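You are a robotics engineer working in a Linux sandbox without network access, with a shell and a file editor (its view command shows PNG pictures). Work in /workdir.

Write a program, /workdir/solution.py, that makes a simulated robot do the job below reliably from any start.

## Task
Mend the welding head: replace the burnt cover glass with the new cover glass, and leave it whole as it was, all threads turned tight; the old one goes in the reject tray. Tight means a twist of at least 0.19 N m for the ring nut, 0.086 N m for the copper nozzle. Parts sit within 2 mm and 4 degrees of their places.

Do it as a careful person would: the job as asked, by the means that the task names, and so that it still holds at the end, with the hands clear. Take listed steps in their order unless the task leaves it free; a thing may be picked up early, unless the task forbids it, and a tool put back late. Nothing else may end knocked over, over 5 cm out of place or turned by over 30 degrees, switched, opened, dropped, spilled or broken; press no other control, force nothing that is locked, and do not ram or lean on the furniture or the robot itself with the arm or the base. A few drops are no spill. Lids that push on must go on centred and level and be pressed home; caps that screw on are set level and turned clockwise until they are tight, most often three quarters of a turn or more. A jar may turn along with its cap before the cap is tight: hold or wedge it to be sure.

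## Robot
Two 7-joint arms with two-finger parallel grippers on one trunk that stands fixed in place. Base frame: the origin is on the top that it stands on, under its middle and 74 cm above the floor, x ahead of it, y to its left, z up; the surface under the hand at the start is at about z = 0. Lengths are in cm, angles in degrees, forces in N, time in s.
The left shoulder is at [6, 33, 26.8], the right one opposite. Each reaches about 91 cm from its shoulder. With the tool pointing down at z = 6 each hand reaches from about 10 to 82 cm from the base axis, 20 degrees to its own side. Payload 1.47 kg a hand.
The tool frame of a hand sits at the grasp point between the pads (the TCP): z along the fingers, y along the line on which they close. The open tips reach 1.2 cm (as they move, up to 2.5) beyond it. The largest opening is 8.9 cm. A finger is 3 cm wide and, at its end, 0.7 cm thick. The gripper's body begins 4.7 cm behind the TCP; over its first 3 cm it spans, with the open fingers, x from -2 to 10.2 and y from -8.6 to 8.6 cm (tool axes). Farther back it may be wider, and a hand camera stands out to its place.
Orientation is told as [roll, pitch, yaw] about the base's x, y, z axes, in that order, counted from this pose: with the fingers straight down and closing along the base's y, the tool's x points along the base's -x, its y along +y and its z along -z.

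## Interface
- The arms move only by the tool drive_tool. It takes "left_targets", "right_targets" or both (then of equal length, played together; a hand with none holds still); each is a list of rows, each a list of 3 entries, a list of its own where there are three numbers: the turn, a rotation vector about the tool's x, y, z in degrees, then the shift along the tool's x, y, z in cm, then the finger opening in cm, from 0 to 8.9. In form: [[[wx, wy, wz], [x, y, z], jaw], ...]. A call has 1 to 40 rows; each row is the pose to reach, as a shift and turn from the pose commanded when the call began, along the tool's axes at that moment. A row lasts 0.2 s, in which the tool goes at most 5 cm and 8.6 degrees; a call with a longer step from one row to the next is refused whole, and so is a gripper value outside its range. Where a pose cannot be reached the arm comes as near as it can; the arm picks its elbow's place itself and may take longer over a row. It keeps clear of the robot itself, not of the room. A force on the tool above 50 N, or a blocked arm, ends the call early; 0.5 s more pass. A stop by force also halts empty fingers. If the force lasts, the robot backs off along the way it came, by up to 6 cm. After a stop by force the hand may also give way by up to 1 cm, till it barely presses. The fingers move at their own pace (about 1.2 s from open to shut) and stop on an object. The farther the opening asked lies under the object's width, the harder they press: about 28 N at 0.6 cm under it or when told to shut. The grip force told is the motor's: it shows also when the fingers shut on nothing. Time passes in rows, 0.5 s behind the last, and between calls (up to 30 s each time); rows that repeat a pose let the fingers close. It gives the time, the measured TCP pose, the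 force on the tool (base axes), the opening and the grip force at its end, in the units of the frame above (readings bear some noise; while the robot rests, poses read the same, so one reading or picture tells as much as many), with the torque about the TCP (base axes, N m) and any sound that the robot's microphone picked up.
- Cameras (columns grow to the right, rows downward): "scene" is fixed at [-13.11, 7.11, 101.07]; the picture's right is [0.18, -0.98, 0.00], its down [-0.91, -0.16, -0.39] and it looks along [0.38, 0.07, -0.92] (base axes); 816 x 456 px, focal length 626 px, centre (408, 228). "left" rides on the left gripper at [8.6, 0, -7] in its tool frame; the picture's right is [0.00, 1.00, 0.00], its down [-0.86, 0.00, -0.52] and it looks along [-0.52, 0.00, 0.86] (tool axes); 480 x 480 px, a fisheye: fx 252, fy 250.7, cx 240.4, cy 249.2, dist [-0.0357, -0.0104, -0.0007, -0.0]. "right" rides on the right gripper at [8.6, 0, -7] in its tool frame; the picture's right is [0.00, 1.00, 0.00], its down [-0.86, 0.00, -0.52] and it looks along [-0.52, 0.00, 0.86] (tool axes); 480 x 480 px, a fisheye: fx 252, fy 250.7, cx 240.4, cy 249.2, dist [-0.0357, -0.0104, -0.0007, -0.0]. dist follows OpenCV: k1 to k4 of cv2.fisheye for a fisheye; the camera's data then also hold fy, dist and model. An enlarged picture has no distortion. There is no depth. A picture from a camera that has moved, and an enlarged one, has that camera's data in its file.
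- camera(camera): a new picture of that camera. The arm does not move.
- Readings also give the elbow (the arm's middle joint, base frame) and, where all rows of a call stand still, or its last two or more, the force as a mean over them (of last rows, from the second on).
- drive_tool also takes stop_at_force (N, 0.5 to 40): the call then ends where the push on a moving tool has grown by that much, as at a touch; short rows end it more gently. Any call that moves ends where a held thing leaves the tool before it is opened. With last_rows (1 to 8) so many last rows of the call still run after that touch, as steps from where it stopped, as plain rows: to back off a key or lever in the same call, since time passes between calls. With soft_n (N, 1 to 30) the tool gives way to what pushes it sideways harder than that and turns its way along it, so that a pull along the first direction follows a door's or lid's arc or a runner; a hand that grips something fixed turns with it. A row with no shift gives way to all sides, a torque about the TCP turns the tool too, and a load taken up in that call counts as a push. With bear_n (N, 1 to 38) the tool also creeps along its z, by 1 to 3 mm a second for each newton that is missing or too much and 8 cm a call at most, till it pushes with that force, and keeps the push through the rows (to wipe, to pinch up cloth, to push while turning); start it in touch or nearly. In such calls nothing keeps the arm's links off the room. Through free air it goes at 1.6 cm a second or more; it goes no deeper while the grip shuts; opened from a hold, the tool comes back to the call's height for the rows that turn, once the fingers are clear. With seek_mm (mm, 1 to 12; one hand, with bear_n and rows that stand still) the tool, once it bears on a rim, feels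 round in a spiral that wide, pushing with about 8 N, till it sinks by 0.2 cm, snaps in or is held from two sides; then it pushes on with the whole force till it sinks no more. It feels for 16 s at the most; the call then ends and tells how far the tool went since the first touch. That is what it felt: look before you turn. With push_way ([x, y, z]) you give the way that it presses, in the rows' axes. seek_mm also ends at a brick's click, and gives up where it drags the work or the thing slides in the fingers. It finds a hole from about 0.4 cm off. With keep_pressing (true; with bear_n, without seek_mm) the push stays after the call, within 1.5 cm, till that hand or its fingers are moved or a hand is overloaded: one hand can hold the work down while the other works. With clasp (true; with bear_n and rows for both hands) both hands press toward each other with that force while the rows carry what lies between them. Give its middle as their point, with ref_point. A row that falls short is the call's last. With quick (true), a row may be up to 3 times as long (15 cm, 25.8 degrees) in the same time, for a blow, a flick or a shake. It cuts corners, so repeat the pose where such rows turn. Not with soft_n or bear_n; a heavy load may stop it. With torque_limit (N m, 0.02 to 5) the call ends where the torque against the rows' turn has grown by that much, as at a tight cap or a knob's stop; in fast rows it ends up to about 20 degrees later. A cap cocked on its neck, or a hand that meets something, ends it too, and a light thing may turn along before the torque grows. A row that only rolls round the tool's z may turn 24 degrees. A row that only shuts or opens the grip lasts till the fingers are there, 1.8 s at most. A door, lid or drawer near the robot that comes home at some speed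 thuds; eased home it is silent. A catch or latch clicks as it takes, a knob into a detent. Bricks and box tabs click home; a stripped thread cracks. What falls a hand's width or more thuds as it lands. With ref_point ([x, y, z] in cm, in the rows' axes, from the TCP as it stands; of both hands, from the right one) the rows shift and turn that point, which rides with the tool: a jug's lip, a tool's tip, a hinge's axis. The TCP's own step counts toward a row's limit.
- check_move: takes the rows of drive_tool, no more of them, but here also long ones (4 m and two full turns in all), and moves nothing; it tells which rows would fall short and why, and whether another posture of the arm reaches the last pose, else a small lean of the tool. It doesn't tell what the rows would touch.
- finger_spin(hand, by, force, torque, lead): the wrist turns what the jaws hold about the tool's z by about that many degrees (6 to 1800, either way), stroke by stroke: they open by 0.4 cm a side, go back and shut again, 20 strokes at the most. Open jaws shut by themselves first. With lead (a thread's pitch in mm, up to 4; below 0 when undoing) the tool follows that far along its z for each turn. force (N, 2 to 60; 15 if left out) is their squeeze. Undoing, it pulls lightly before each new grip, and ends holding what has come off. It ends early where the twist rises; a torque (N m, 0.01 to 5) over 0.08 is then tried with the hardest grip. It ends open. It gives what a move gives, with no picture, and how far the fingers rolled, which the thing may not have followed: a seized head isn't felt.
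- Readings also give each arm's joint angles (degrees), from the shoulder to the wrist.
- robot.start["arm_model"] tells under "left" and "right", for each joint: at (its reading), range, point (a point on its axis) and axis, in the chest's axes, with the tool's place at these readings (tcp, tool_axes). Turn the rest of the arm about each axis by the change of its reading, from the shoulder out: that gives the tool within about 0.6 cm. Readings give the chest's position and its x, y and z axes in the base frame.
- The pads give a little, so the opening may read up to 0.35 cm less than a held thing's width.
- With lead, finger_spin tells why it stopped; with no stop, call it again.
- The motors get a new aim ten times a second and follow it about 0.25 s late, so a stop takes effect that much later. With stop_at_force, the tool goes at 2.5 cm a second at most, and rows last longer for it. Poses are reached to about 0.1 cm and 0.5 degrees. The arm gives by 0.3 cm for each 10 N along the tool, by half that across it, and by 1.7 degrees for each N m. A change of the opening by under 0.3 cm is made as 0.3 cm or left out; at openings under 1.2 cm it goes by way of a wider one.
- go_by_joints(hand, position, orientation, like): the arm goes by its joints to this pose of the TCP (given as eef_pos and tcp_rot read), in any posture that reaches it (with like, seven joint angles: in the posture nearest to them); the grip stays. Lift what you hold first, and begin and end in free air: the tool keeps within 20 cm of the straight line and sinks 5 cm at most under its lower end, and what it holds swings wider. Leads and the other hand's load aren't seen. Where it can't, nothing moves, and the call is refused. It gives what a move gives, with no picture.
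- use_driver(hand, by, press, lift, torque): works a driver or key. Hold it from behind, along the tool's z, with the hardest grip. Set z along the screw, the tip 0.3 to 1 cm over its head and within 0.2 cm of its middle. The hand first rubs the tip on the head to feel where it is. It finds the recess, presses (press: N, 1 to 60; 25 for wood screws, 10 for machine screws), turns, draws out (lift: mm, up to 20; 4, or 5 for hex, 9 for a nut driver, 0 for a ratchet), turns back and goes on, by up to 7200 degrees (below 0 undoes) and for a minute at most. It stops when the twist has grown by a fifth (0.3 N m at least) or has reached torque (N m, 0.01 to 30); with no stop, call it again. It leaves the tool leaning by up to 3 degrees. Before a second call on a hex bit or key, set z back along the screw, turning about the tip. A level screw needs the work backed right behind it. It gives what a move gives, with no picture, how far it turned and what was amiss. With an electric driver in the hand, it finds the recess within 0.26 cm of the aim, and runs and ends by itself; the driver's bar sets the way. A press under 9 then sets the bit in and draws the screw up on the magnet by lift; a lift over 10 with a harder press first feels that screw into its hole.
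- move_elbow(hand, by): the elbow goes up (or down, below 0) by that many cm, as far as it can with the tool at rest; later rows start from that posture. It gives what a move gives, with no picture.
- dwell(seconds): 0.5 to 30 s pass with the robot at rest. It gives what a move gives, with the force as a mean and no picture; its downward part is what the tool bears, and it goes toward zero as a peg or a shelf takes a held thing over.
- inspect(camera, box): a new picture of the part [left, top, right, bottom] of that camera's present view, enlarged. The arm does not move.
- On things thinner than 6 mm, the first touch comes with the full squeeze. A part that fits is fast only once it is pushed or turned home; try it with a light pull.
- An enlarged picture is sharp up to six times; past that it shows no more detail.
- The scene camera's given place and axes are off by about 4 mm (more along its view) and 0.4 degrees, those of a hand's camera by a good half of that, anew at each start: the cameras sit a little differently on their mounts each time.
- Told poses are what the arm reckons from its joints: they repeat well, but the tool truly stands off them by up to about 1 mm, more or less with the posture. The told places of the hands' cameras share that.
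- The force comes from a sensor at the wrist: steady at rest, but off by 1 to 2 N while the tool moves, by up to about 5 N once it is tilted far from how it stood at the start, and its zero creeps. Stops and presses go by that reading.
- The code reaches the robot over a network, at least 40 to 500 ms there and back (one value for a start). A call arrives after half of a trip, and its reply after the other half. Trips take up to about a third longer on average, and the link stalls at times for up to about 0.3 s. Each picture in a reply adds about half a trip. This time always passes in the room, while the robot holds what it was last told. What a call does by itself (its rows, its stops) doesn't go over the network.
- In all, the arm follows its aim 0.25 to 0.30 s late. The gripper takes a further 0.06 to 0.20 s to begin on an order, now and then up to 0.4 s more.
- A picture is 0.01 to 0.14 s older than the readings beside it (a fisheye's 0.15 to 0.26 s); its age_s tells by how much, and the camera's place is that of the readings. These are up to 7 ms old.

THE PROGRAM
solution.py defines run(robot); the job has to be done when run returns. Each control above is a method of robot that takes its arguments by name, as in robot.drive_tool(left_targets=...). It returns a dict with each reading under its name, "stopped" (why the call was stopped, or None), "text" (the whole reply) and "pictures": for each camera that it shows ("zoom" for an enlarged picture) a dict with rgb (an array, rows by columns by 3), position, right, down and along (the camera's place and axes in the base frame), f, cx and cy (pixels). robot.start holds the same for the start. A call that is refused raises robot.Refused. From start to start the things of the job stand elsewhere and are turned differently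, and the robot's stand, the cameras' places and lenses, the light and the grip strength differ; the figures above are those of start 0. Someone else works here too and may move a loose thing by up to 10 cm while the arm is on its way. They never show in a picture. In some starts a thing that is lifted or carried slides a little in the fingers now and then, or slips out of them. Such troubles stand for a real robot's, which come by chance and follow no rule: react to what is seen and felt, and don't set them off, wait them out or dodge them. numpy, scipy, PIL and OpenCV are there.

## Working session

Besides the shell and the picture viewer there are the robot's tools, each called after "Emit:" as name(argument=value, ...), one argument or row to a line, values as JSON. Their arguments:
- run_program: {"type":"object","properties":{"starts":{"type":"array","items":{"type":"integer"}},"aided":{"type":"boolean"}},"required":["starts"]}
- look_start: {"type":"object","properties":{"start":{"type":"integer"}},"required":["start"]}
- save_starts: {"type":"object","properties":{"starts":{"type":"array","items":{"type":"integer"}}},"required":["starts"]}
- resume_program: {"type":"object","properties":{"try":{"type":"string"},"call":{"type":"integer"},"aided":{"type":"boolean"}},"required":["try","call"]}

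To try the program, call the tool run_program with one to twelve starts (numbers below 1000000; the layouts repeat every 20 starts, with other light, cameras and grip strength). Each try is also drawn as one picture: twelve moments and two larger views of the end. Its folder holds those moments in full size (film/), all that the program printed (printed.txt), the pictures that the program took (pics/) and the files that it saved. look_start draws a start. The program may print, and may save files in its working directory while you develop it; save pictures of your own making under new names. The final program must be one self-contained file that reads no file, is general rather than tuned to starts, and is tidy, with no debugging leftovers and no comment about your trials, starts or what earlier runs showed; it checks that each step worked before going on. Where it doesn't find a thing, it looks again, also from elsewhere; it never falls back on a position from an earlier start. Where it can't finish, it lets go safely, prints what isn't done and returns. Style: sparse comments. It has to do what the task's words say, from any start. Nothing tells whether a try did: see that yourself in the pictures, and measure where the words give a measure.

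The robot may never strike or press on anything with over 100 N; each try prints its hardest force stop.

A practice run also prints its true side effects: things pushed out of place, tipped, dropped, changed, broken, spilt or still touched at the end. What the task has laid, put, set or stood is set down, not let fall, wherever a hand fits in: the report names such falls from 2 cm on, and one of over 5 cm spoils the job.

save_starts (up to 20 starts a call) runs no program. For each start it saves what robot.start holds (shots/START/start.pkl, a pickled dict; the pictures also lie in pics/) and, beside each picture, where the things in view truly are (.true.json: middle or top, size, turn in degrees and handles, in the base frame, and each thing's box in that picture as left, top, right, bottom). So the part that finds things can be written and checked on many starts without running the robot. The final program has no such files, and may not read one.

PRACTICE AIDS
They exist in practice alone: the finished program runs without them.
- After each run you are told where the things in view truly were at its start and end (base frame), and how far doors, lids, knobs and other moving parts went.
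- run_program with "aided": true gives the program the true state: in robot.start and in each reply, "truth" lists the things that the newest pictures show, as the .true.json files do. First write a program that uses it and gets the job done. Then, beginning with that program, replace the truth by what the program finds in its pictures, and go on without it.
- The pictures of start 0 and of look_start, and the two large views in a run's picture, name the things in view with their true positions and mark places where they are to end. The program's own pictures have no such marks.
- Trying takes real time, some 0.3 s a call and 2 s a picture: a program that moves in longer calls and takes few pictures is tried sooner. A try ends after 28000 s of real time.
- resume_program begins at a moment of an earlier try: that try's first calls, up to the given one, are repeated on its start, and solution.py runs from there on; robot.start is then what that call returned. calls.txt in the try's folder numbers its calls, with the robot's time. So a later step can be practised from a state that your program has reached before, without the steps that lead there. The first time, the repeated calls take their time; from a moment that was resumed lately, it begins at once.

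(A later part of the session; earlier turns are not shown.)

```bash
cd /workdir && L=$(grep -n "PRINT Trying" runs/049_start31/log.txt | head -1 | cut -d: -f1); sed -n "$L,\$p" runs/049_start31/log.txt | grep -v "^    \[[0-9]*\] \(t=\|inspect\|camera\)" | cut -c1-170 | awk '/check:/{c++; if(c>6) next} {print}' | grep -v "^> hover\|^> traces\|standing" | head -120
```

```text
PRINT Trying again: the gas ring slipped out of the fingers
> back_off (gas ring)
> close_in (seal ring)
> stand_up (seal ring)
> locate (seal ring)
< traces  = ([28.98  9.36  6.8 ], [29.03  9.32  6.8 ], [29.03  9.32  6.8 ], [29.03  9.32  6.8 ])
> examine (seal ring, [28.98  9.36  6.8 ])
      anyhow seal ring 0.074 ([26.83  9.51 10.73], [ 0.08 -0.12 -0.99])
< examine  = ([26.83  9.51 10.73], [ 0.08 -0.12 -0.99])
< locate  = ([26.83  9.51 10.73], [ 0.08 -0.12 -0.99])
> look_over ()
> take_fallen (seal ring, [26.83  9.51 10.73], [ 0.08 -0.12 -0.99])
        * gas ring [26.8, 9.9, 8.8] tilt 5 yaw -87.0
        * seal ring [26.9, 9.7, 10.3] tilt 16 yaw -87.0
        * burnt cover glass [26.9, 10.0, 7.8] tilt 5 yaw -88.0
        * gas ring [26.7, 9.8, 15.7] tilt 4 yaw -87.0
        * seal ring [26.8, 9.5, 17.2] tilt 16 yaw -87.0
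        * burnt cover glass [27.0, 10.0, 7.7] tilt 0 yaw -89.0
        * gas ring [27.3, 8.9, 15.7] tilt 23 yaw -88.0
        * seal ring [27.1, 9.1, 17.2] tilt 38 yaw -91.0
< take_fallen  = (0, 59.82)
> set_down_turned (0, 59.82)
        * gas ring [27.3, 8.9, 15.7] tilt 22 yaw -88.0
        * seal ring [27.1, 9.2, 17.2] tilt 38 yaw -91.0
        * gas ring [42.0, -20.0, 13.1] tilt 22 yaw 87.0
        * seal ring [42.2, -20.3, 14.7] tilt 38 yaw 81.0
        * gas ring [42.6, -21.5, 11.0] tilt 22 yaw 95.0
        * seal ring [42.8, -21.7, 12.6] tilt 38 yaw 89.0
> touch_down (Pose([ 43. -22.   4.],-60), 2.20)
        * gas ring [41.6, -19.5, 13.1] tilt 82 yaw 52.0
        * seal ring [42.4, -20.8, 13.6] tilt 98 yaw 16.0
        * gas ring [41.5, -19.5, 4.4] tilt 82 yaw 52.0
        * seal ring [42.3, -20.8, 5.0] tilt 98 yaw 16.0
        * gas ring [41.6, -19.5, 1.6] tilt 82 yaw 52.0
        * seal ring [42.3, -20.8, 2.2] tilt 98 yaw 16.0
< touch_down  = -1.43
        * gas ring [39.9, -17.4, 0.8] tilt 0 yaw 112.0
        * seal ring [43.5, -22.5, 0.8] tilt 180 yaw -21.0
    [123] move_elbow right hand out of reach, approached as far as the arm can: r[-153.1, -8.9, 11.6, 94.6, 1.8, 94.1, 38.8]
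< set_down_turned  = True
> locate (seal ring)
< traces  = ([ 43.21 -22.07   1.5 ], [ 43.21 -22.07   1.5 ], [ 43.24 -22.11   1.5 ], [ 43.27 -22.09   1.5 ], [ 43.3  -22.23   1.1 ], [ 43.3  -22.23   1.1 ], [ 43.33 -22.2
> examine (seal ring, [ 43.21 -22.07   1.5 ])
      anyhow seal ring 0.019 ([ 43.56 -22.51   0.89], [-0.01  0.   -1.  ])
< examine  = ([ 43.56 -22.51   0.89], [-0.01  0.   -1.  ])
< locate  = ([ 43.56 -22.51   0.89], [-0.01  0.   -1.  ])
> look_over ()
> take_fallen (seal ring, [ 43.56 -22.51   0.89], [-0.01  0.   -1.  ])
        * seal ring [43.5, -22.6, 7.7] tilt 180 yaw -21.0
        * seal ring [44.4, -22.8, 7.7] tilt 158 yaw -21.0
< take_fallen  = (0, 68.38)
> set_down_turned (0, 68.38)
    [143] check: right hand would fall short: row 9 (row 9: the arm would meet the robot's body; short by 5.7 cm and 0.0 degrees; another posture of the arm reaches th
    [144] check: right hand would fall short: row 14 (row 14: the arm would meet the robot's body; short by 5.6 cm and 0.0 degrees; another posture of the arm reaches 
    [145] check: right hand would fall short: row 15 (row 15: the arm would meet the robot's body; short by 5.6 cm and 0.0 degrees; another posture of the arm reaches 
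    [146] check: right hand would fall short: row 15 (row 15: the arm would meet the robot's body; short by 5.6 cm and 0.0 degrees; another posture of the arm reaches 
        * seal ring [37.2, -27.7, 11.6] tilt 158 yaw 59.0
> touch_down (Pose([ 37. -28.   4.],-120), 2.20)
        * seal ring [38.1, -26.0, 13.5] tilt 89 yaw -58.0
        * seal ring [38.2, -26.0, 4.8] tilt 90 yaw -55.0
        * seal ring [38.2, -26.0, 1.8] tilt 90 yaw -57.0
< touch_down  = -1.69
        * seal ring [37.1, -28.2, 0.8] tilt 0 yaw -112.0
< set_down_turned  = True
> locate (seal ring)
< traces  = ([ 37.13 -28.12   1.1 ], [ 37.19 -28.01   1.5 ], [ 37.11 -28.16   1.1 ], [ 37.22 -27.97   1.5 ], [ 37.17 -28.15   1.1 ], [ 37.17 -28.15   1.1 ], [ 37.25 -27.9
> examine (seal ring, [ 37.13 -28.12   1.1 ])
< examine  = ([ 37.13 -28.23   0.6 ], [0. 0. 1.])
< locate  = ([ 37.13 -28.23   0.6 ], [0. 0. 1.])
< stand_up  = [ 37.13 -28.23   0.6 ]
< close_in  = [ 37.13 -28.23   0.6 ]
> bring ((gas ring), g)
> close_in (gas ring)
> stand_up (gas ring)
> locate (gas ring)
< traces  = ([ 39.67 -17.52   1.1 ], [ 39.65 -17.56   1.1 ], [ 39.7  -17.56   1.1 ], [ 39.7  -17.56   1.1 ], [ 39.36 -17.76   1.5 ], [ 39.34 -17.81   1.5 ], [ 39.39 -17.8
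> examine (gas ring, [ 39.67 -17.52   1.1 ])
< examine  = ([ 39.95 -17.4    0.6 ], [0. 0. 1.])
< locate  = ([ 39.95 -17.4    0.6 ], [0. 0. 1.])
< stand_up  = [ 39.95 -17.4    0.6 ]
< close_in  = [ 39.95 -17.4    0.6 ]
> pick ((gas ring), [ 39.95 -17.4    0.6 ])
        * gas ring [42.5, -13.5, 0.8] tilt 180 yaw 175.0
> lose ((gas ring))
PRINT Trying again: the gas ring slipped out of the fingers
> back_off (gas ring)
> close_in (gas ring)
> stand_up (gas ring)
> locate (gas ring)
< traces  = ([ 41.98 -13.43   1.5 ], [ 41.98 -13.43   1.5 ], [ 41.95 -13.4    1.5 ], [ 41.95 -13.4    1.5 ], [ 42.15 -13.47   1.1 ], [ 42.15 -13.47   1.1 ], [ 42.11 -13.4
> examine (gas ring, [ 41.98 -13.43   1.5 ])
      anyhow gas ring 0.167 ([ 41.78 -13.9    1.35], [ 0.68  0.63 -0.37])
      anyhow gas ring 0.014 ([ 42.46 -13.54   1.01], [ 0.01  0.01 -1.  ])
< examine  = ([ 42.46 -13.54   1.01], [ 0.01  0.01 -1.  ])
< locate  = ([ 42.46 -13.54   1.01], [ 0.01  0.01 -1.  ])
> look_over ()
> take_fallen (gas ring, [ 42.46 -13.54   1.01], [ 0.01  0.01 -1.  ])
        * gas ring [42.4, -13.5, 0.8] tilt 180 yaw 175.0
        * gas ring [42.4, -13.5, 7.8] tilt 180 yaw 174.0
    [203] move_elbow right hand out of reach, approached as far as the arm can: r[-152.7, -8.9, 11.3, 94.6, 1.8, 94.1, 38.8]
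        * gas ring [42.0, -14.3, 7.8] tilt 158 yaw 172.0
< take_fallen  = (0, 68.68)
> set_down_turned (0, 68.68)
        * gas ring [44.4, -21.0, 13.6] tilt 158 yaw -17.0
        * gas ring [44.8, -23.7, 11.5] tilt 153 yaw 44.0
> touch_down (Pose([ 45. -24.   4.],-60), 2.20)
        * gas ring [43.8, -21.9, 13.4] tilt 85 yaw 29.0
        * gas ring [43.8, -21.8, 4.7] tilt 85 yaw 29.0
        * gas ring [43.7, -21.8, 1.7] tilt 85 yaw 29.0
< touch_down  = -1.68
        * gas ring [43.9, -21.8, 1.5] tilt 90 yaw 30.0
< set_down_turned  = True
> locate (gas ring)
< traces  = ([ 43.89 -21.93   1.1 ], [ 43.89 -21.93   1.1 ], [ 43.89 -21.93   1.1 ], [ 43.92 -21.91   1.1 ], [ 43.82 -21.82   1.5 ], [ 43.82 -21.82   1.5 ], [ 43.82 -21.8
> examine (gas ring, [ 43.89 -21.93   1.1 ])
      anyhow gas ring 0.034 ([ 44.  -22.    1.5], [-0.49  0.87 -0.03])
< examine  = ([ 44.  -22.    1.5], [-0.49  0.87 -0.03])
< locate  = ([ 44.  -22.    1.5], [-0.49  0.87 -0.03])
> look_over ()
> take_fallen (gas ring, [ 44.  -22.    1.5], [-0.49  0.87 -0.03])
```

```bash
cd /workdir && tail -n 60 runs/049_start31/log.txt | cut -c1-220
```

```text
> take_fallen (gas ring, [ 44.  -22.    1.5], [-0.49  0.87 -0.03])
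    [225] t=392.1 n=14 p=[42.97, -20.17, 10.04] rpy=[-0.1, -22.0, -59.8] F=[-0.3, -1.4, -1.0] T=0.06 o=4.23 g=0.1 J=[-28, -4, 56, 144, -30, 41, -69] 
    [226] t=394.5 n=3 p=[42.94, -20.21, 6.05] rpy=[-0.1, -22.0, -59.8] F=[0.2, -1.2, -0.8] T=0.04 o=4.23 g=0.1 J=[-27, 8, 54, 144, -47, 41, -55] 
    [227] t=398.4 n=15 p=[42.93, -20.22, 3.04] rpy=[-0.1, -22.0, -59.8] F=[-0.1, -1.0, -1.3] T=0.05 o=4.23 g=0.0 J=[-26, 16, 52, 142, -58, 42, -46] 
    [228] t=400.5 n=1 p=[42.91, -20.22, 3.02] rpy=[-0.1, -22.0, -59.8] F=[-0.1, -0.9, -0.9] T=0.04 o=2.87 g=16.7 J=[-25, 16, 52, 142, -58, 42, -46] 
    [229] t=402.1 n=4 p=[42.96, -20.16, 10.05] rpy=[-0.1, -22.0, -59.8] F=[-0.3, -1.1, -1.8] T=0.05 o=2.87 g=16.3 J=[-31, -4, 59, 144, -29, 41, -69] 
        * gas ring [43.9, -21.8, 8.5] tilt 90 yaw 30.0
    [230] t=403.5 n=3 p=[42.98, -20.17, 10.05] rpy=[0.3, 0.0, -59.9] F=[0.2, -0.5, -0.7] T=0.01 o=2.87 g=16.1 J=[-28, -4, 47, 144, 5, 39, -105] 
        * gas ring [43.6, -21.2, 7.9] tilt 68 yaw 24.0
< take_fallen  = (0, 69.48)
> set_down_turned (0, 69.48)
PRINT Stopped: there is no room to turn the gas ring over. Not done: take the rings out; put the burnt glass in the tray; fit the new glass; put the rings back; screw the nose on tight; see that the burnt glass is still 
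> let_go ()
> back_off (gas ring)
    [231] t=405.4 n=4 p=[42.9, -20.2, 15.9] rpy=[0.1, 0.1, -60.0] F=[0.0, -0.8, -1.2] T=0.0 o=2.87 g=16.8 J=[-25, -13, 43, 139, 12, 51, -110] 
        * gas ring [43.5, -21.2, 13.8] tilt 68 yaw 24.0
> lay_aside ()
> hover ([17.  0.  0.], 3.20, 13)
        * gas ring [43.5, -21.2, 13.7] tilt 68 yaw 24.0
    [233] t=409.8 n=16 p=[16.92, -0.01, 13.0] rpy=[0.1, 0.1, 45.0] F=[-0.1, -0.5, -0.8] T=0.01 o=2.87 g=16.4 J=[26, -21, 45, 149, 20, 48, -169] 
        * gas ring [17.7, 0.8, 10.8] tilt 68 yaw 129.0
> is_bare ([17.  0.  0.])
    [234] camera 
< is_bare  = True
> set_down ([17.   0.   0.6])
> touch_down (Pose([17.   0.   3.2],45), 1.20)
    [235] t=411.5 n=2 p=[16.95, -0.02, 13.0] rpy=[0.1, 0.1, 44.9] F=[-0.1, -0.5, -0.7] T=0.01 o=2.87 g=16.6 J=[26, -21, 45, 149, 20, 48, -169] 
    [236] t=415.7 n=6 p=[16.96, -0.04, 4.46] rpy=[0.1, 0.1, 44.9] F=[0.3, 0.0, -0.8] T=0.01 o=2.87 g=16.7 J=[19, -2, 53, 154, 3, 27, -156] 
        * gas ring [17.8, 0.8, 2.3] tilt 68 yaw 129.0
    [237] t=417.9 n=13 p=[16.99, 0.04, 3.57] rpy=[0.1, 0.1, 44.9] F=[0.3, -0.2, 0.2] T=0.01 o=2.87 g=16.3 J=[19, 2, 52, 154, -2, 25, -152] stopped in row 7 (right hand): the force on the tool changed by as much as was as
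        * gas ring [17.8, 0.9, 1.4] tilt 67 yaw 129.0
< touch_down  = 0.37
> leave ([17.   0.   0.6], 0.80)
    [238] t=419.3 n=1 p=[16.98, 0.03, 3.56] rpy=[0.1, 0.1, 45.0] F=[0.3, -0.5, -0.2] T=0.0 o=4.17 g=0.0 J=[19, 2, 52, 154, -2, 25, -152] 
        * gas ring [19.8, 2.5, 0.8] tilt 0 yaw 112.0
    [239] t=420.7 n=3 p=[17.0, -0.01, 6.19] rpy=[0.1, 0.0, 45.0] F=[0.3, -0.5, -0.4] T=0.0 o=4.17 g=0.0 J=[21, -7, 52, 154, 10, 31, -161] 
> close_in (gas ring)
> stand_up (gas ring)
> locate (gas ring)
    [240] camera 
> traces (view, gas ring)
< traces  = ([19.41  2.03  1.5 ], [19.45  2.06  1.5 ], [19.45  2.06  1.5 ], [19.45  2.06  1.5 ], [19.7   2.31  1.1 ], [19.74  2.34  1.1 ], [19.74  2.34  1.1 ], [19.74  2.34  1.1 ])
> examine (gas ring, [19.41  2.03  1.5 ])
> hover ([19.41  2.03  1.5 ], 7.00, 9.00, ())
    [242] t=423.9 n=7 p=[19.34, 2.02, 9.05] rpy=[0.1, 0.1, 45.0] F=[0.0, -0.7, -0.4] T=0.0 o=4.17 g=0.1 J=[22, -6, 48, 147, 8, 37, -162] 
    [243] inspect 
      standing gas ring [19.85  2.46  0.6 ]
> hover ([19.62  2.24  1.5 ], 7.00, 9.00, (45.00))
    [245] t=430.1 n=22 p=[19.58, 2.19, 9.02] rpy=[0.0, 0.0, -90.0] F=[0.0, -0.3, -0.6] T=0.0 o=4.17 g=0.1 J=[-13, -24, 83, 145, 35, 44, -48] 
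    [246] inspect 
      standing gas ring [19.86  2.46  0.6 ]
< examine  = ([19.86  2.46  0.6 ], [0. 0. 1.])
< locate  = ([19.86  2.46  0.6 ], [0. 0. 1.])
< stand_up  = [19.86  2.46  0.6 ]
> hover ([19.86  2.46  0.6 ], 3.20, 8.10, ())
    [248] t=435.9 n=20 p=[19.82, 2.42, 8.1] rpy=[0.0, -0.1, 29.9] F=[0.2, -0.5, -0.3] T=0.0 o=4.17 g=0.0 J=[16, -3, 53, 147, 4, 35, -144] 
< close_in  = [19.86  2.46  0.6 ]
    [249] t=437.2 n=1 p=[19.81, 2.45, 8.11] rpy=[0.1, -0.2, 29.9] F=[0.5, -0.5, -0.4] T=0.0 o=5.35 g=0.1 J=[16, -3, 53, 147, 4, 35, -144] 
    [250] t=440.1 n=10 p=[19.81, 2.4, 30.0] rpy=[0.1, -0.2, 29.9] F=[0.1, -0.1, -0.4] T=0.0 o=5.35 g=0.0 J=[20, -27, 40, 124, 17, 77, -157] 
PRINT t 440.1 calls 250
```

```bash
cd /workdir && sed -n 1,420p dev/main.py
```

```text
"""Replace the cover glass of the welding head.

The ring nut is undone and lifted off together with the cone, shield and nozzle, so the
nozzle's thread stays shut. Lengths are in cm, angles in degrees, forces in N.
"""
from collections import namedtuple
from contextlib import suppress
from itertools import product

import cv2
import numpy as np
from scipy import ndimage
from scipy.optimize import least_squares
from scipy.spatial.transform import Rotation

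UP = np.array([0.0, 0.0, 1.0])
DOWN = np.diag([-1.0, 1.0, -1.0])
SHOULDER = {"left": np.array([6.0, 33.0]), "right": np.array([6.0, -33.0])}
MAST = np.array([-2.0, 0.0])


class Trouble(Exception):
    """The job cannot go on."""


class Mishap(Trouble):
    """A step went wrong and may be tried again."""


class OutOfReach(Trouble):
    """The arm finds no way to a place."""


def unit(v):
    return v / np.maximum(np.linalg.norm(v, axis=-1, keepdims=True), 1e-9)


def at(xy, z):
    return np.array([xy[0], xy[1], z], float)


def turn(rotvec):
    return Rotation.from_rotvec(rotvec, degrees=True).as_matrix()


def bearing(v):
    return float(np.degrees(np.arctan2(v[1], v[0])))


def heading(angle):
    return np.array([np.cos(np.radians(angle)), np.sin(np.radians(angle)), 0.0])


def wrapped(angle):
    return (angle + 180) % 360 - 180


def apart(a, b):
    return float(np.hypot(a[0] - b[0], a[1] - b[1]))


ROUND = np.array([heading(angle) for angle in range(0, 360, 5)])
WAYS = ROUND[::2, :2].T


# ---------------------------------------------------------------- parts

class Part(namedtuple("Part", "name rims spigot height width grip stand home colour")):
    """A round part. Its rims (radius, z), its height and the TCP's grip height count from its foot,
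    which is at the height stand on a flat top and at the height home in the head."""

    def points(self, foot, lean=(0, 0, 0), whole=False):
        rims = self.rims + ((self.spigot, -self.stand),) * (whole and self.spigot > 0)
        return foot + np.concatenate([ROUND * radius + UP * z for radius, z in rims]) @ turn(lean).T


SEAT = 6.9
# The nose is seen by its nozzle and gripped by its ring nut.
NOSE = Part("nose", ((1.11, 0), (1.11, 0.8), (0.39, 2.97)), 0, 3.0, 5.1, -0.5, 6.6, 14.3,
            lambda blue, red, yellow: (red > 0.13) & (yellow < 0.42))
GLASS = Part("new glass", ((1.475, 0), (1.475, 1.6)), 0, 1.6, 3.0, 3.42, 0.0, SEAT,
             lambda blue, red, yellow: blue > 0.36)
BURNT = Part("burnt glass", ((1.475, 0), (1.475, 1.6)), 0, 1.6, 3.0, 3.42, 0.0, SEAT,
             lambda blue, red, yellow: (blue < -0.16) & (red > 0.04) & (red < 0.22) & (yellow < 0.33))
GAS = Part("gas ring", ((1.5, 0), (1.5, 0.9), (1.4, 1.0)), 1.03, 1.0, 3.0, 2.6, 0.6, 8.5,
           lambda blue, red, yellow: (blue < -0.08) & (red < 0.24) & (yellow > 0.11))
SEAL = Part("seal ring", ((1.51, 0), (1.51, 0.78), (1.36, 0.9)), 0.7, 0.9, 3.0, 2.6, 0.6, 9.5,
            lambda blue, red, yellow: red > 0.25)

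NOSE_SAG = 1.33      # the nozzle's foot below its standing place, when the nose hangs in its nut
NUT_WAIST = -3.6     # the nut's middle, from the nozzle's foot
NUT_GRIP = 12.9      # the TCP's height at the tight nut
NUT_JAW = 5.8
NUT_PITCH = 0.15
NUT_THREAD = 1080
NUT_LOOSE = NUT_GRIP + NUT_PITCH * NUT_THREAD / 360
NUT_TWIST = 0.29
PLUG = 11, 0, -11    # the head's yellow plug, from the nozzle's foot
FLOORS = TABLE, TRAY_FLOOR, PLATE, BODY = 0.0, 0.4, 0.8, 5.7
TIP, FINGER = 2.5, 1.5
PITCHES = -22, 68


# ---------------------------------------------------------------- arms

class Pose(namedtuple("Pose", "p yaw lean")):
    """A TCP pose: place, unwrapped yaw, and a lean (rotation vector) away from pointing down."""

    def __new__(cls, p, yaw, lean=(0, 0, 0)):
        return super().__new__(cls, np.array(p, float), float(yaw), np.array(lean, float))

    @property
    def axes(self):
        return turn(self.lean) @ turn(UP * self.yaw) @ DOWN

    def shifted(self, by):
        return Pose(self.p + by, self.yaw, self.lean)

    def at_height(self, z):
        return Pose(at(self.p, z), self.yaw, self.lean)

    def toward(self, other, t):
        return Pose(*(a + (b - a) * t for a, b in zip(self, other)))


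def pitched(point, yaw, pitch):
    """A pose turned about the closing line, with the fingers toward the camera's side."""
    return Pose(point, yaw, pitch * heading(yaw + 90))


def path(poses, step, swing, roll):
    """Poses in between, at most step cm and swing degrees apart (roll degrees on the spot)."""
    track = []
    for a, b in zip(poses, poses[1:]):
        shift, lean = np.linalg.norm(b.p - a.p), np.linalg.norm(b.lean - a.lean)
        angle = (abs(b.yaw - a.yaw) + lean) / (roll if shift + lean < 1e-6 else swing)
        count = int(np.ceil(max(shift / step, angle) - 1e-6))
        track += [a.toward(b, (i + 1) / count) for i in range(count)]
    return track or [poses[-1]]


class Arm:
    def __init__(self, robot, side):
        self.robot, self.side = robot, side
        self.read(robot.start)
        self.aim = self.measured(0.0)
        self.jaw = min(self.opening, 8.9)

    def read(self, reply):
        self.pos = np.array(reply[self.side + "_eef_pos"], float)
        self.axes = Rotation.from_euler("xyz", reply[self.side + "_tcp_rot"], degrees=True).as_matrix() @ DOWN
        self.twist = float(reply[self.side + "_ft_torque"][2])
        self.opening = float(reply[self.side + "_opening"])
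        self.joints = reply[self.side + "_joint angles"]
        self.stopped = reply.get("stopped") or ""

    def measured(self, near_yaw):
        normal = np.cross(-UP, self.axes[:, 2])
        lean = unit(normal) * np.degrees(np.arctan2(np.linalg.norm(normal), -self.axes[2, 2]))
        yaw = bearing((turn(-lean) @ self.axes @ DOWN)[:, 0])
        return Pose(self.pos, near_yaw + wrapped(yaw - near_yaw), lean)

    def rows(self, track):
        back, rows = self.aim.axes.T, []
        for pose in track:
            spin = Rotation.from_matrix(back @ pose.axes).as_rotvec(degrees=True)
            if abs(pose.yaw - self.aim.yaw) > 175:
                spin = UP * (self.aim.yaw - pose.yaw)
            rows.append([spin.tolist(), (back @ (pose.p - self.aim.p)).tolist(), float(self.jaw)])
        return {self.side + "_targets": rows}

    def play(self, track, **options):
        """Drive through the poses, one a row; False if the arm stopped or fell short."""
        while track:
            count = next((i for i, pose in enumerate(track) if i == 40 or abs(pose.yaw - self.aim.yaw) > 175), None)
            part, track = track[:count], track[count:] if count else []
            start, end = self.aim, part[-1]
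            reply = self.robot.drive_tool(**self.rows(part), **options)
            self.read(reply)
            if "row's line" in self.stopped and end.yaw == start.yaw:
                way = unit(end.p - start.p)
                self.aim = start.shifted(way * ((self.pos - start.p) @ way))
                return False
            if self.stopped or "out of reach" in reply["text"]:
                self.aim = self.measured((start.yaw + end.yaw) / 2)
                return False
            seen = self.measured(end.yaw)
            self.aim = seen if abs(seen.yaw - end.yaw) > 1.2 else end
        return True

    def move(self, *poses, step=4.0, rest=0, **options):
        return self.play(path([self.aim, *poses], step, 8.0, 22.6) + [poses[-1]] * rest, **options)

    def true_up(self, goal):
        """Rows count from the robot's own aim, which can drift from ours: correct for that in free air."""
        for _ in range(2):
            seen = self.measured(goal.yaw)
            if apart(seen.p, goal.p) > 0.1 or abs(seen.p[2] - goal.p[2]) > 0.15 or abs(seen.yaw - goal.yaw) > 0.7 \
                    or np.linalg.norm(seen.lean - goal.lean) > 0.6:
                self.aim = self.aim.toward(seen, 0.8)
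                self.move(goal, rest=1)

    def seek(self, width):
        """Feel round for the hole that the load bears beside, and push it in."""
        self.read(self.robot.drive_tool(**self.rows([self.aim] * 2), bear_n=10, seek_mm=width))
        self.aim = self.measured(self.aim.yaw)

    def set_jaw(self, opening):
        if opening != self.jaw:
            self.jaw = opening
            self.play([self.aim])

    def reaches(self, *poses):
        track = path([self.aim, *poses], 8.0, 30.0, 30.0)
        return len(track) <= 40 and "fall short" not in self.robot.check_move(**self.rows(track))["text"]

    def repose(self, point, like):
        """Go to the point with the fingers down, in the posture nearest to these joint angles."""
        with suppress(self.robot.Refused):
            self.read(self.robot.go_by_joints(hand=self.side, position=[float(v) for v in point],
                                              orientation=[0, 0, 0], like=like))
            self.aim = self.measured(0.0)

    def raise_elbow(self):
        """The elbow swings aside in tight places and would stay there."""
        if abs(self.joints[4]) > 45:
            self.read(self.robot.move_elbow(hand=self.side, by=40))

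    def is_contorted(self):
        inside_out = self.joints[1] > 60 and self.joints[2] > 100
        return np.linalg.norm(self.aim.lean) < 12 and (self.joints[5] < 0 or inside_out)

    def park(self):
        """Swing the left arm round its shoulder and turn its bulky joints away from the work."""
        centre = SHOULDER[self.side]
        for _ in range(3):
            first, radius = bearing(self.aim.p[:2] - centre), apart(self.aim.p, centre)
            angles = np.linspace(first, 140, int(abs(140 - first) / 10) + 2)
            reaches = np.interp(angles, [max(first, 60), 140], [radius, 42])
            arc = [Pose(at(centre, 42) + reach * heading(angle), 0) for angle, reach in zip(angles, reaches)]
            swung = self.move(*arc)
            self.repose(self.pos, [-180, -9, 40, 94, 0, 94, 35])
            if swung:
                return


# ---------------------------------------------------------------- pictures

Patch = namedtuple("Patch", "middle outline length area")
Match = namedtuple("Match", "foot lean misfit outline")


class Camera:
    """A picture's camera, corrected by mount: a shift and a turn in its own axes."""

    def __init__(self, picture, mount):
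        axes = np.column_stack([picture[key] for key in ("right", "down", "along")])
        self.eye = picture["position"] + axes @ mount[:3]
        self.axes = axes @ turn(mount[3:])
        self.focal = np.array([picture["f"], picture.get("fy", picture["f"])])
        self.centre = np.array([picture["cx"], picture["cy"]])
        self.dist = picture.get("dist")

    def bend(self, angle):
        if self.dist is None:
            return np.tan(np.minimum(angle, 1.5))
        return angle * np.polyval([*self.dist[::-1], 1.0], np.minimum(angle, 1.5) ** 2)

    def project(self, points):
        local = (points - self.eye) @ self.axes
        angle = np.arctan2(np.linalg.norm(local[..., :2], axis=-1), local[..., 2])
        return self.centre + self.focal * unit(local[..., :2]) * self.bend(angle)[..., None]

    def on_level(self, pixels, z):
        flat = (pixels - self.centre) / self.focal
        angles = np.linspace(0, 1.5, 1500)
        angle = np.interp(np.linalg.norm(flat, axis=-1), self.bend(angles), angles)[..., None]
        rays = np.concatenate([unit(flat) * np.sin(angle), np.cos(angle)], -1) @ self.axes.T
        return self.eye + rays * ((z - self.eye[2]) / np.minimum(rays[..., 2:], -1e-3))

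    def pixel_size(self, point):
        return np.linalg.norm(point - self.eye) / self.focal[0]

    def toward(self, point, axis):
        """How much each way in the picture runs along the axis through the point."""
        return unit(self.project(point + axis) - self.project(point)) @ WAYS

    def gaps(self, points, outline):
        """How far the points' outline stands out from the given one, in cm, all round."""
        return ((self.project(points) @ WAYS).max(0) - outline) * self.pixel_size(points.mean(0))


class View(Camera):
    def __init__(self, picture, mount, balance):
        super().__init__(picture, mount)
        self.picture = picture
        self.rgb = cv2.GaussianBlur(picture["rgb"].astype(np.float32), (0, 0), 0.8) * balance
        r, g, b = self.rgb.transpose(2, 0, 1)
        self.tints = (b - r) / (b + r + 10), (r - g) / (r + g + 10), (g - b) / (g + b + 10)

    def sample(self, image, points):
        pixels = self.project(points)
        return ndimage.map_coordinates(image.astype(np.float32), [pixels[..., 1], pixels[..., 0]], order=1)

    def bare(self, points):
        """How far each point looks like bare table, from 0 to 1."""
        return self.sample((self.tints[0] > 0.05) & (self.tints[0] < 0.24) & (self.rgb[..., 2] > 60), points)

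    def patches(self, part, z, gain=1):
        """The patches of the part's colour and of about its size, taken to be at the height z.

        A gain above 1 takes in paler shades as well.
        """
        for most, thinnest in [(gain, 5)] if self.dist is None else [(1, 1), (1.3, 1), (1.7, 1), (1.3, 3)]:
            masks = [part.colour(*(g * tint for tint in self.tints)) for g in {1, most ** 0.5, most}]
            mask = cv2.morphologyEx(np.any(masks, 0).astype(np.uint8), cv2.MORPH_OPEN, np.ones((thinnest, thinnest)))
            for border in cv2.findContours(mask, cv2.RETR_EXTERNAL, cv2.CHAIN_APPROX_NONE)[0]:
                if len(border) > 16:
                    pixels = border[:, 0].astype(float)
                    middle = self.on_level((pixels.min(0) + pixels.max(0)) / 2, z)
                    size = self.pixel_size(middle)
                    length = np.ptp(pixels @ WAYS, axis=0).max() * size
                    if 1.4 < length < 7:
                        yield Patch(middle, (pixels @ WAYS).max(0) + 0.5, length, cv2.contourArea(border) * size ** 2)

    def patch_at(self, part, spot, gain):
        solid = [patch for patch in self.patches(part, spot[2], gain) if patch.area > 1.5]
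        return min(solid, key=lambda patch: apart(patch.middle, spot), default=None)

    def matches(self, part, z, spread=(5, 5, 0, 0, 0), near=None):
        """Fit the standing part to each patch of its colour, best first. spread frees x, y, z and two leans."""
        found = []
        for middle, outline, *_ in self.patches(part, z + part.height / 2):
            start = at(middle if near is None else near, z)
            # Only the far side counts where the wall is too dark to tell or is sunk in the seat.
            ways = self.toward(start, UP) > -0.2 if part is BURNT or z == SEAT else slice(None)

            def pose(u):
                return start + (u * spread)[:3], at((u * spread)[3:], 0)

            def gaps(u):
                return self.gaps(part.points(*pose(u)), outline)[ways]

            def strain(u):
                gap = gaps(u)
                return np.r_[gap / (1 + (gap / 0.03) ** 2) ** 0.25, 0.03 * u]

            u = least_squares(strain, np.zeros(5), max_nfev=40).x
            found.append(Match(*pose(u), np.percentile(abs(gaps(u)), 75), outline))
        return sorted(found, key=lambda match: match.misfit)

    def shows_shield(self, foot):
        """Whether the colourless spatter shield lies round this nozzle."""
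        plain = (abs(self.tints[0] + 0.02) < 0.1) & (abs(self.tints[1]) < 0.06)
        return self.sample(plain, foot + 1.8 * ROUND).mean() > 0.45


def fit_anyhow(part, views, spot, floor):
    """Fit a part that may lie any way up to its outlines in several views; gives misfit, foot and axis."""
    fits = [(np.inf, np.inf, spot, UP)]
    for gain in (1, 2, 4) if part is BURNT else (1, 1.4):
        patches = [view.patch_at(part, spot, gain) for view in views]
        for lean in [(0, 0, 0), (180, 0, 0), *(90 * ROUND[::9])] if all(patches) else []:
            shape, axis = part.points(0, lean, whole=True), turn(lean) @ UP

            def gaps(u):
                points, top = u[:3] + shape @ turn(30 * u[3:]).T, turn(30 * u[3:]) @ axis
                seen = [view.gaps(points, patch.outline) for view, patch in zip(views, patches)]
                above = points[:, 2].min() - floor
                resting = [min(above, 0.4 * np.tanh(above))] * 6
                if part is NOSE:
                    # A fallen nose lies level on its nut, and the shield may hide the nozzle's foot.
                    seen = [gap * np.clip(1 + 3 * view.toward(u[:3], top), 0, 1) for view, gap in zip(views, seen)]
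                    resting = [0.3 * (u[2] - floor - part.width / 2), top[2]] * 3
                return np.concatenate([*seen, 0.02 * u[3:], resting])

            start = np.r_[patches[-1].middle - axis * part.height / 2, 0, 0, 0]
            fit = least_squares(gaps, start, loss="soft_l1", f_scale=0.05, max_nfev=20)
            misfit = np.percentile(abs(fit.fun[fit.fun != 0]), 75)
            fits.append((fit.cost, misfit, fit.x[:3], turn(30 * fit.x[3:]) @ axis))
    return min(fits, key=lambda fit: fit[0])[1:]


class Eye:
    """The camera on the working hand."""

    def __init__(self, robot, arm):
        self.robot, self.arm = robot, arm
        self.first = robot.start["pictures"][arm.side]
        self.first_pos, self.first_axes = arm.pos, arm.axes
        self.mount = np.zeros(6)
        palm = np.median(self.first["rgb"][430:460, 180:300].reshape(-1, 3), axis=0) + 1
        self.balance = (palm[1] / palm).astype(np.float32)

    def wide(self):
        return View(self.robot.camera(camera=self.arm.side)["pictures"][self.arm.side], self.mount, self.balance)

    def close(self, point, radius=3.5):
        lens = Camera(self.first, self.mount)
        point = self.first_pos + self.first_axes @ self.arm.axes.T @ (point - self.arm.pos)
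        half = min(radius / lens.pixel_size(point), 230)
        middle = np.clip(lens.project(point), half, 479 - half)
        reply = self.robot.inspect(camera=self.arm.side, box=[int(v) for v in (*(middle - half), *(middle + half))])
        return View(reply["pictures"]["zoom"], self.mount, self.balance)

    def calibrate(self, part, sightings):
        """Fit the camera's mount and the place of a fixed part to its outlines; gives that place."""
        foot = sightings[0][1].foot
        spread = np.array([0.2, 0.2, 0.3, 0.25, 0.25, 0.25])

        def gaps(u):
            points = part.points(foot + at(u[6:], 0))
            return np.concatenate([Camera(view.picture, u[:6] * spread).gaps(points, match.outline)
                                   for view, match in sightings] + [0.12 * u[:6]])

        u = least_squares(gaps, np.zeros(8)).x
        self.mount = u[:6] * spread
        return foot + at(u[6:], 0)
```

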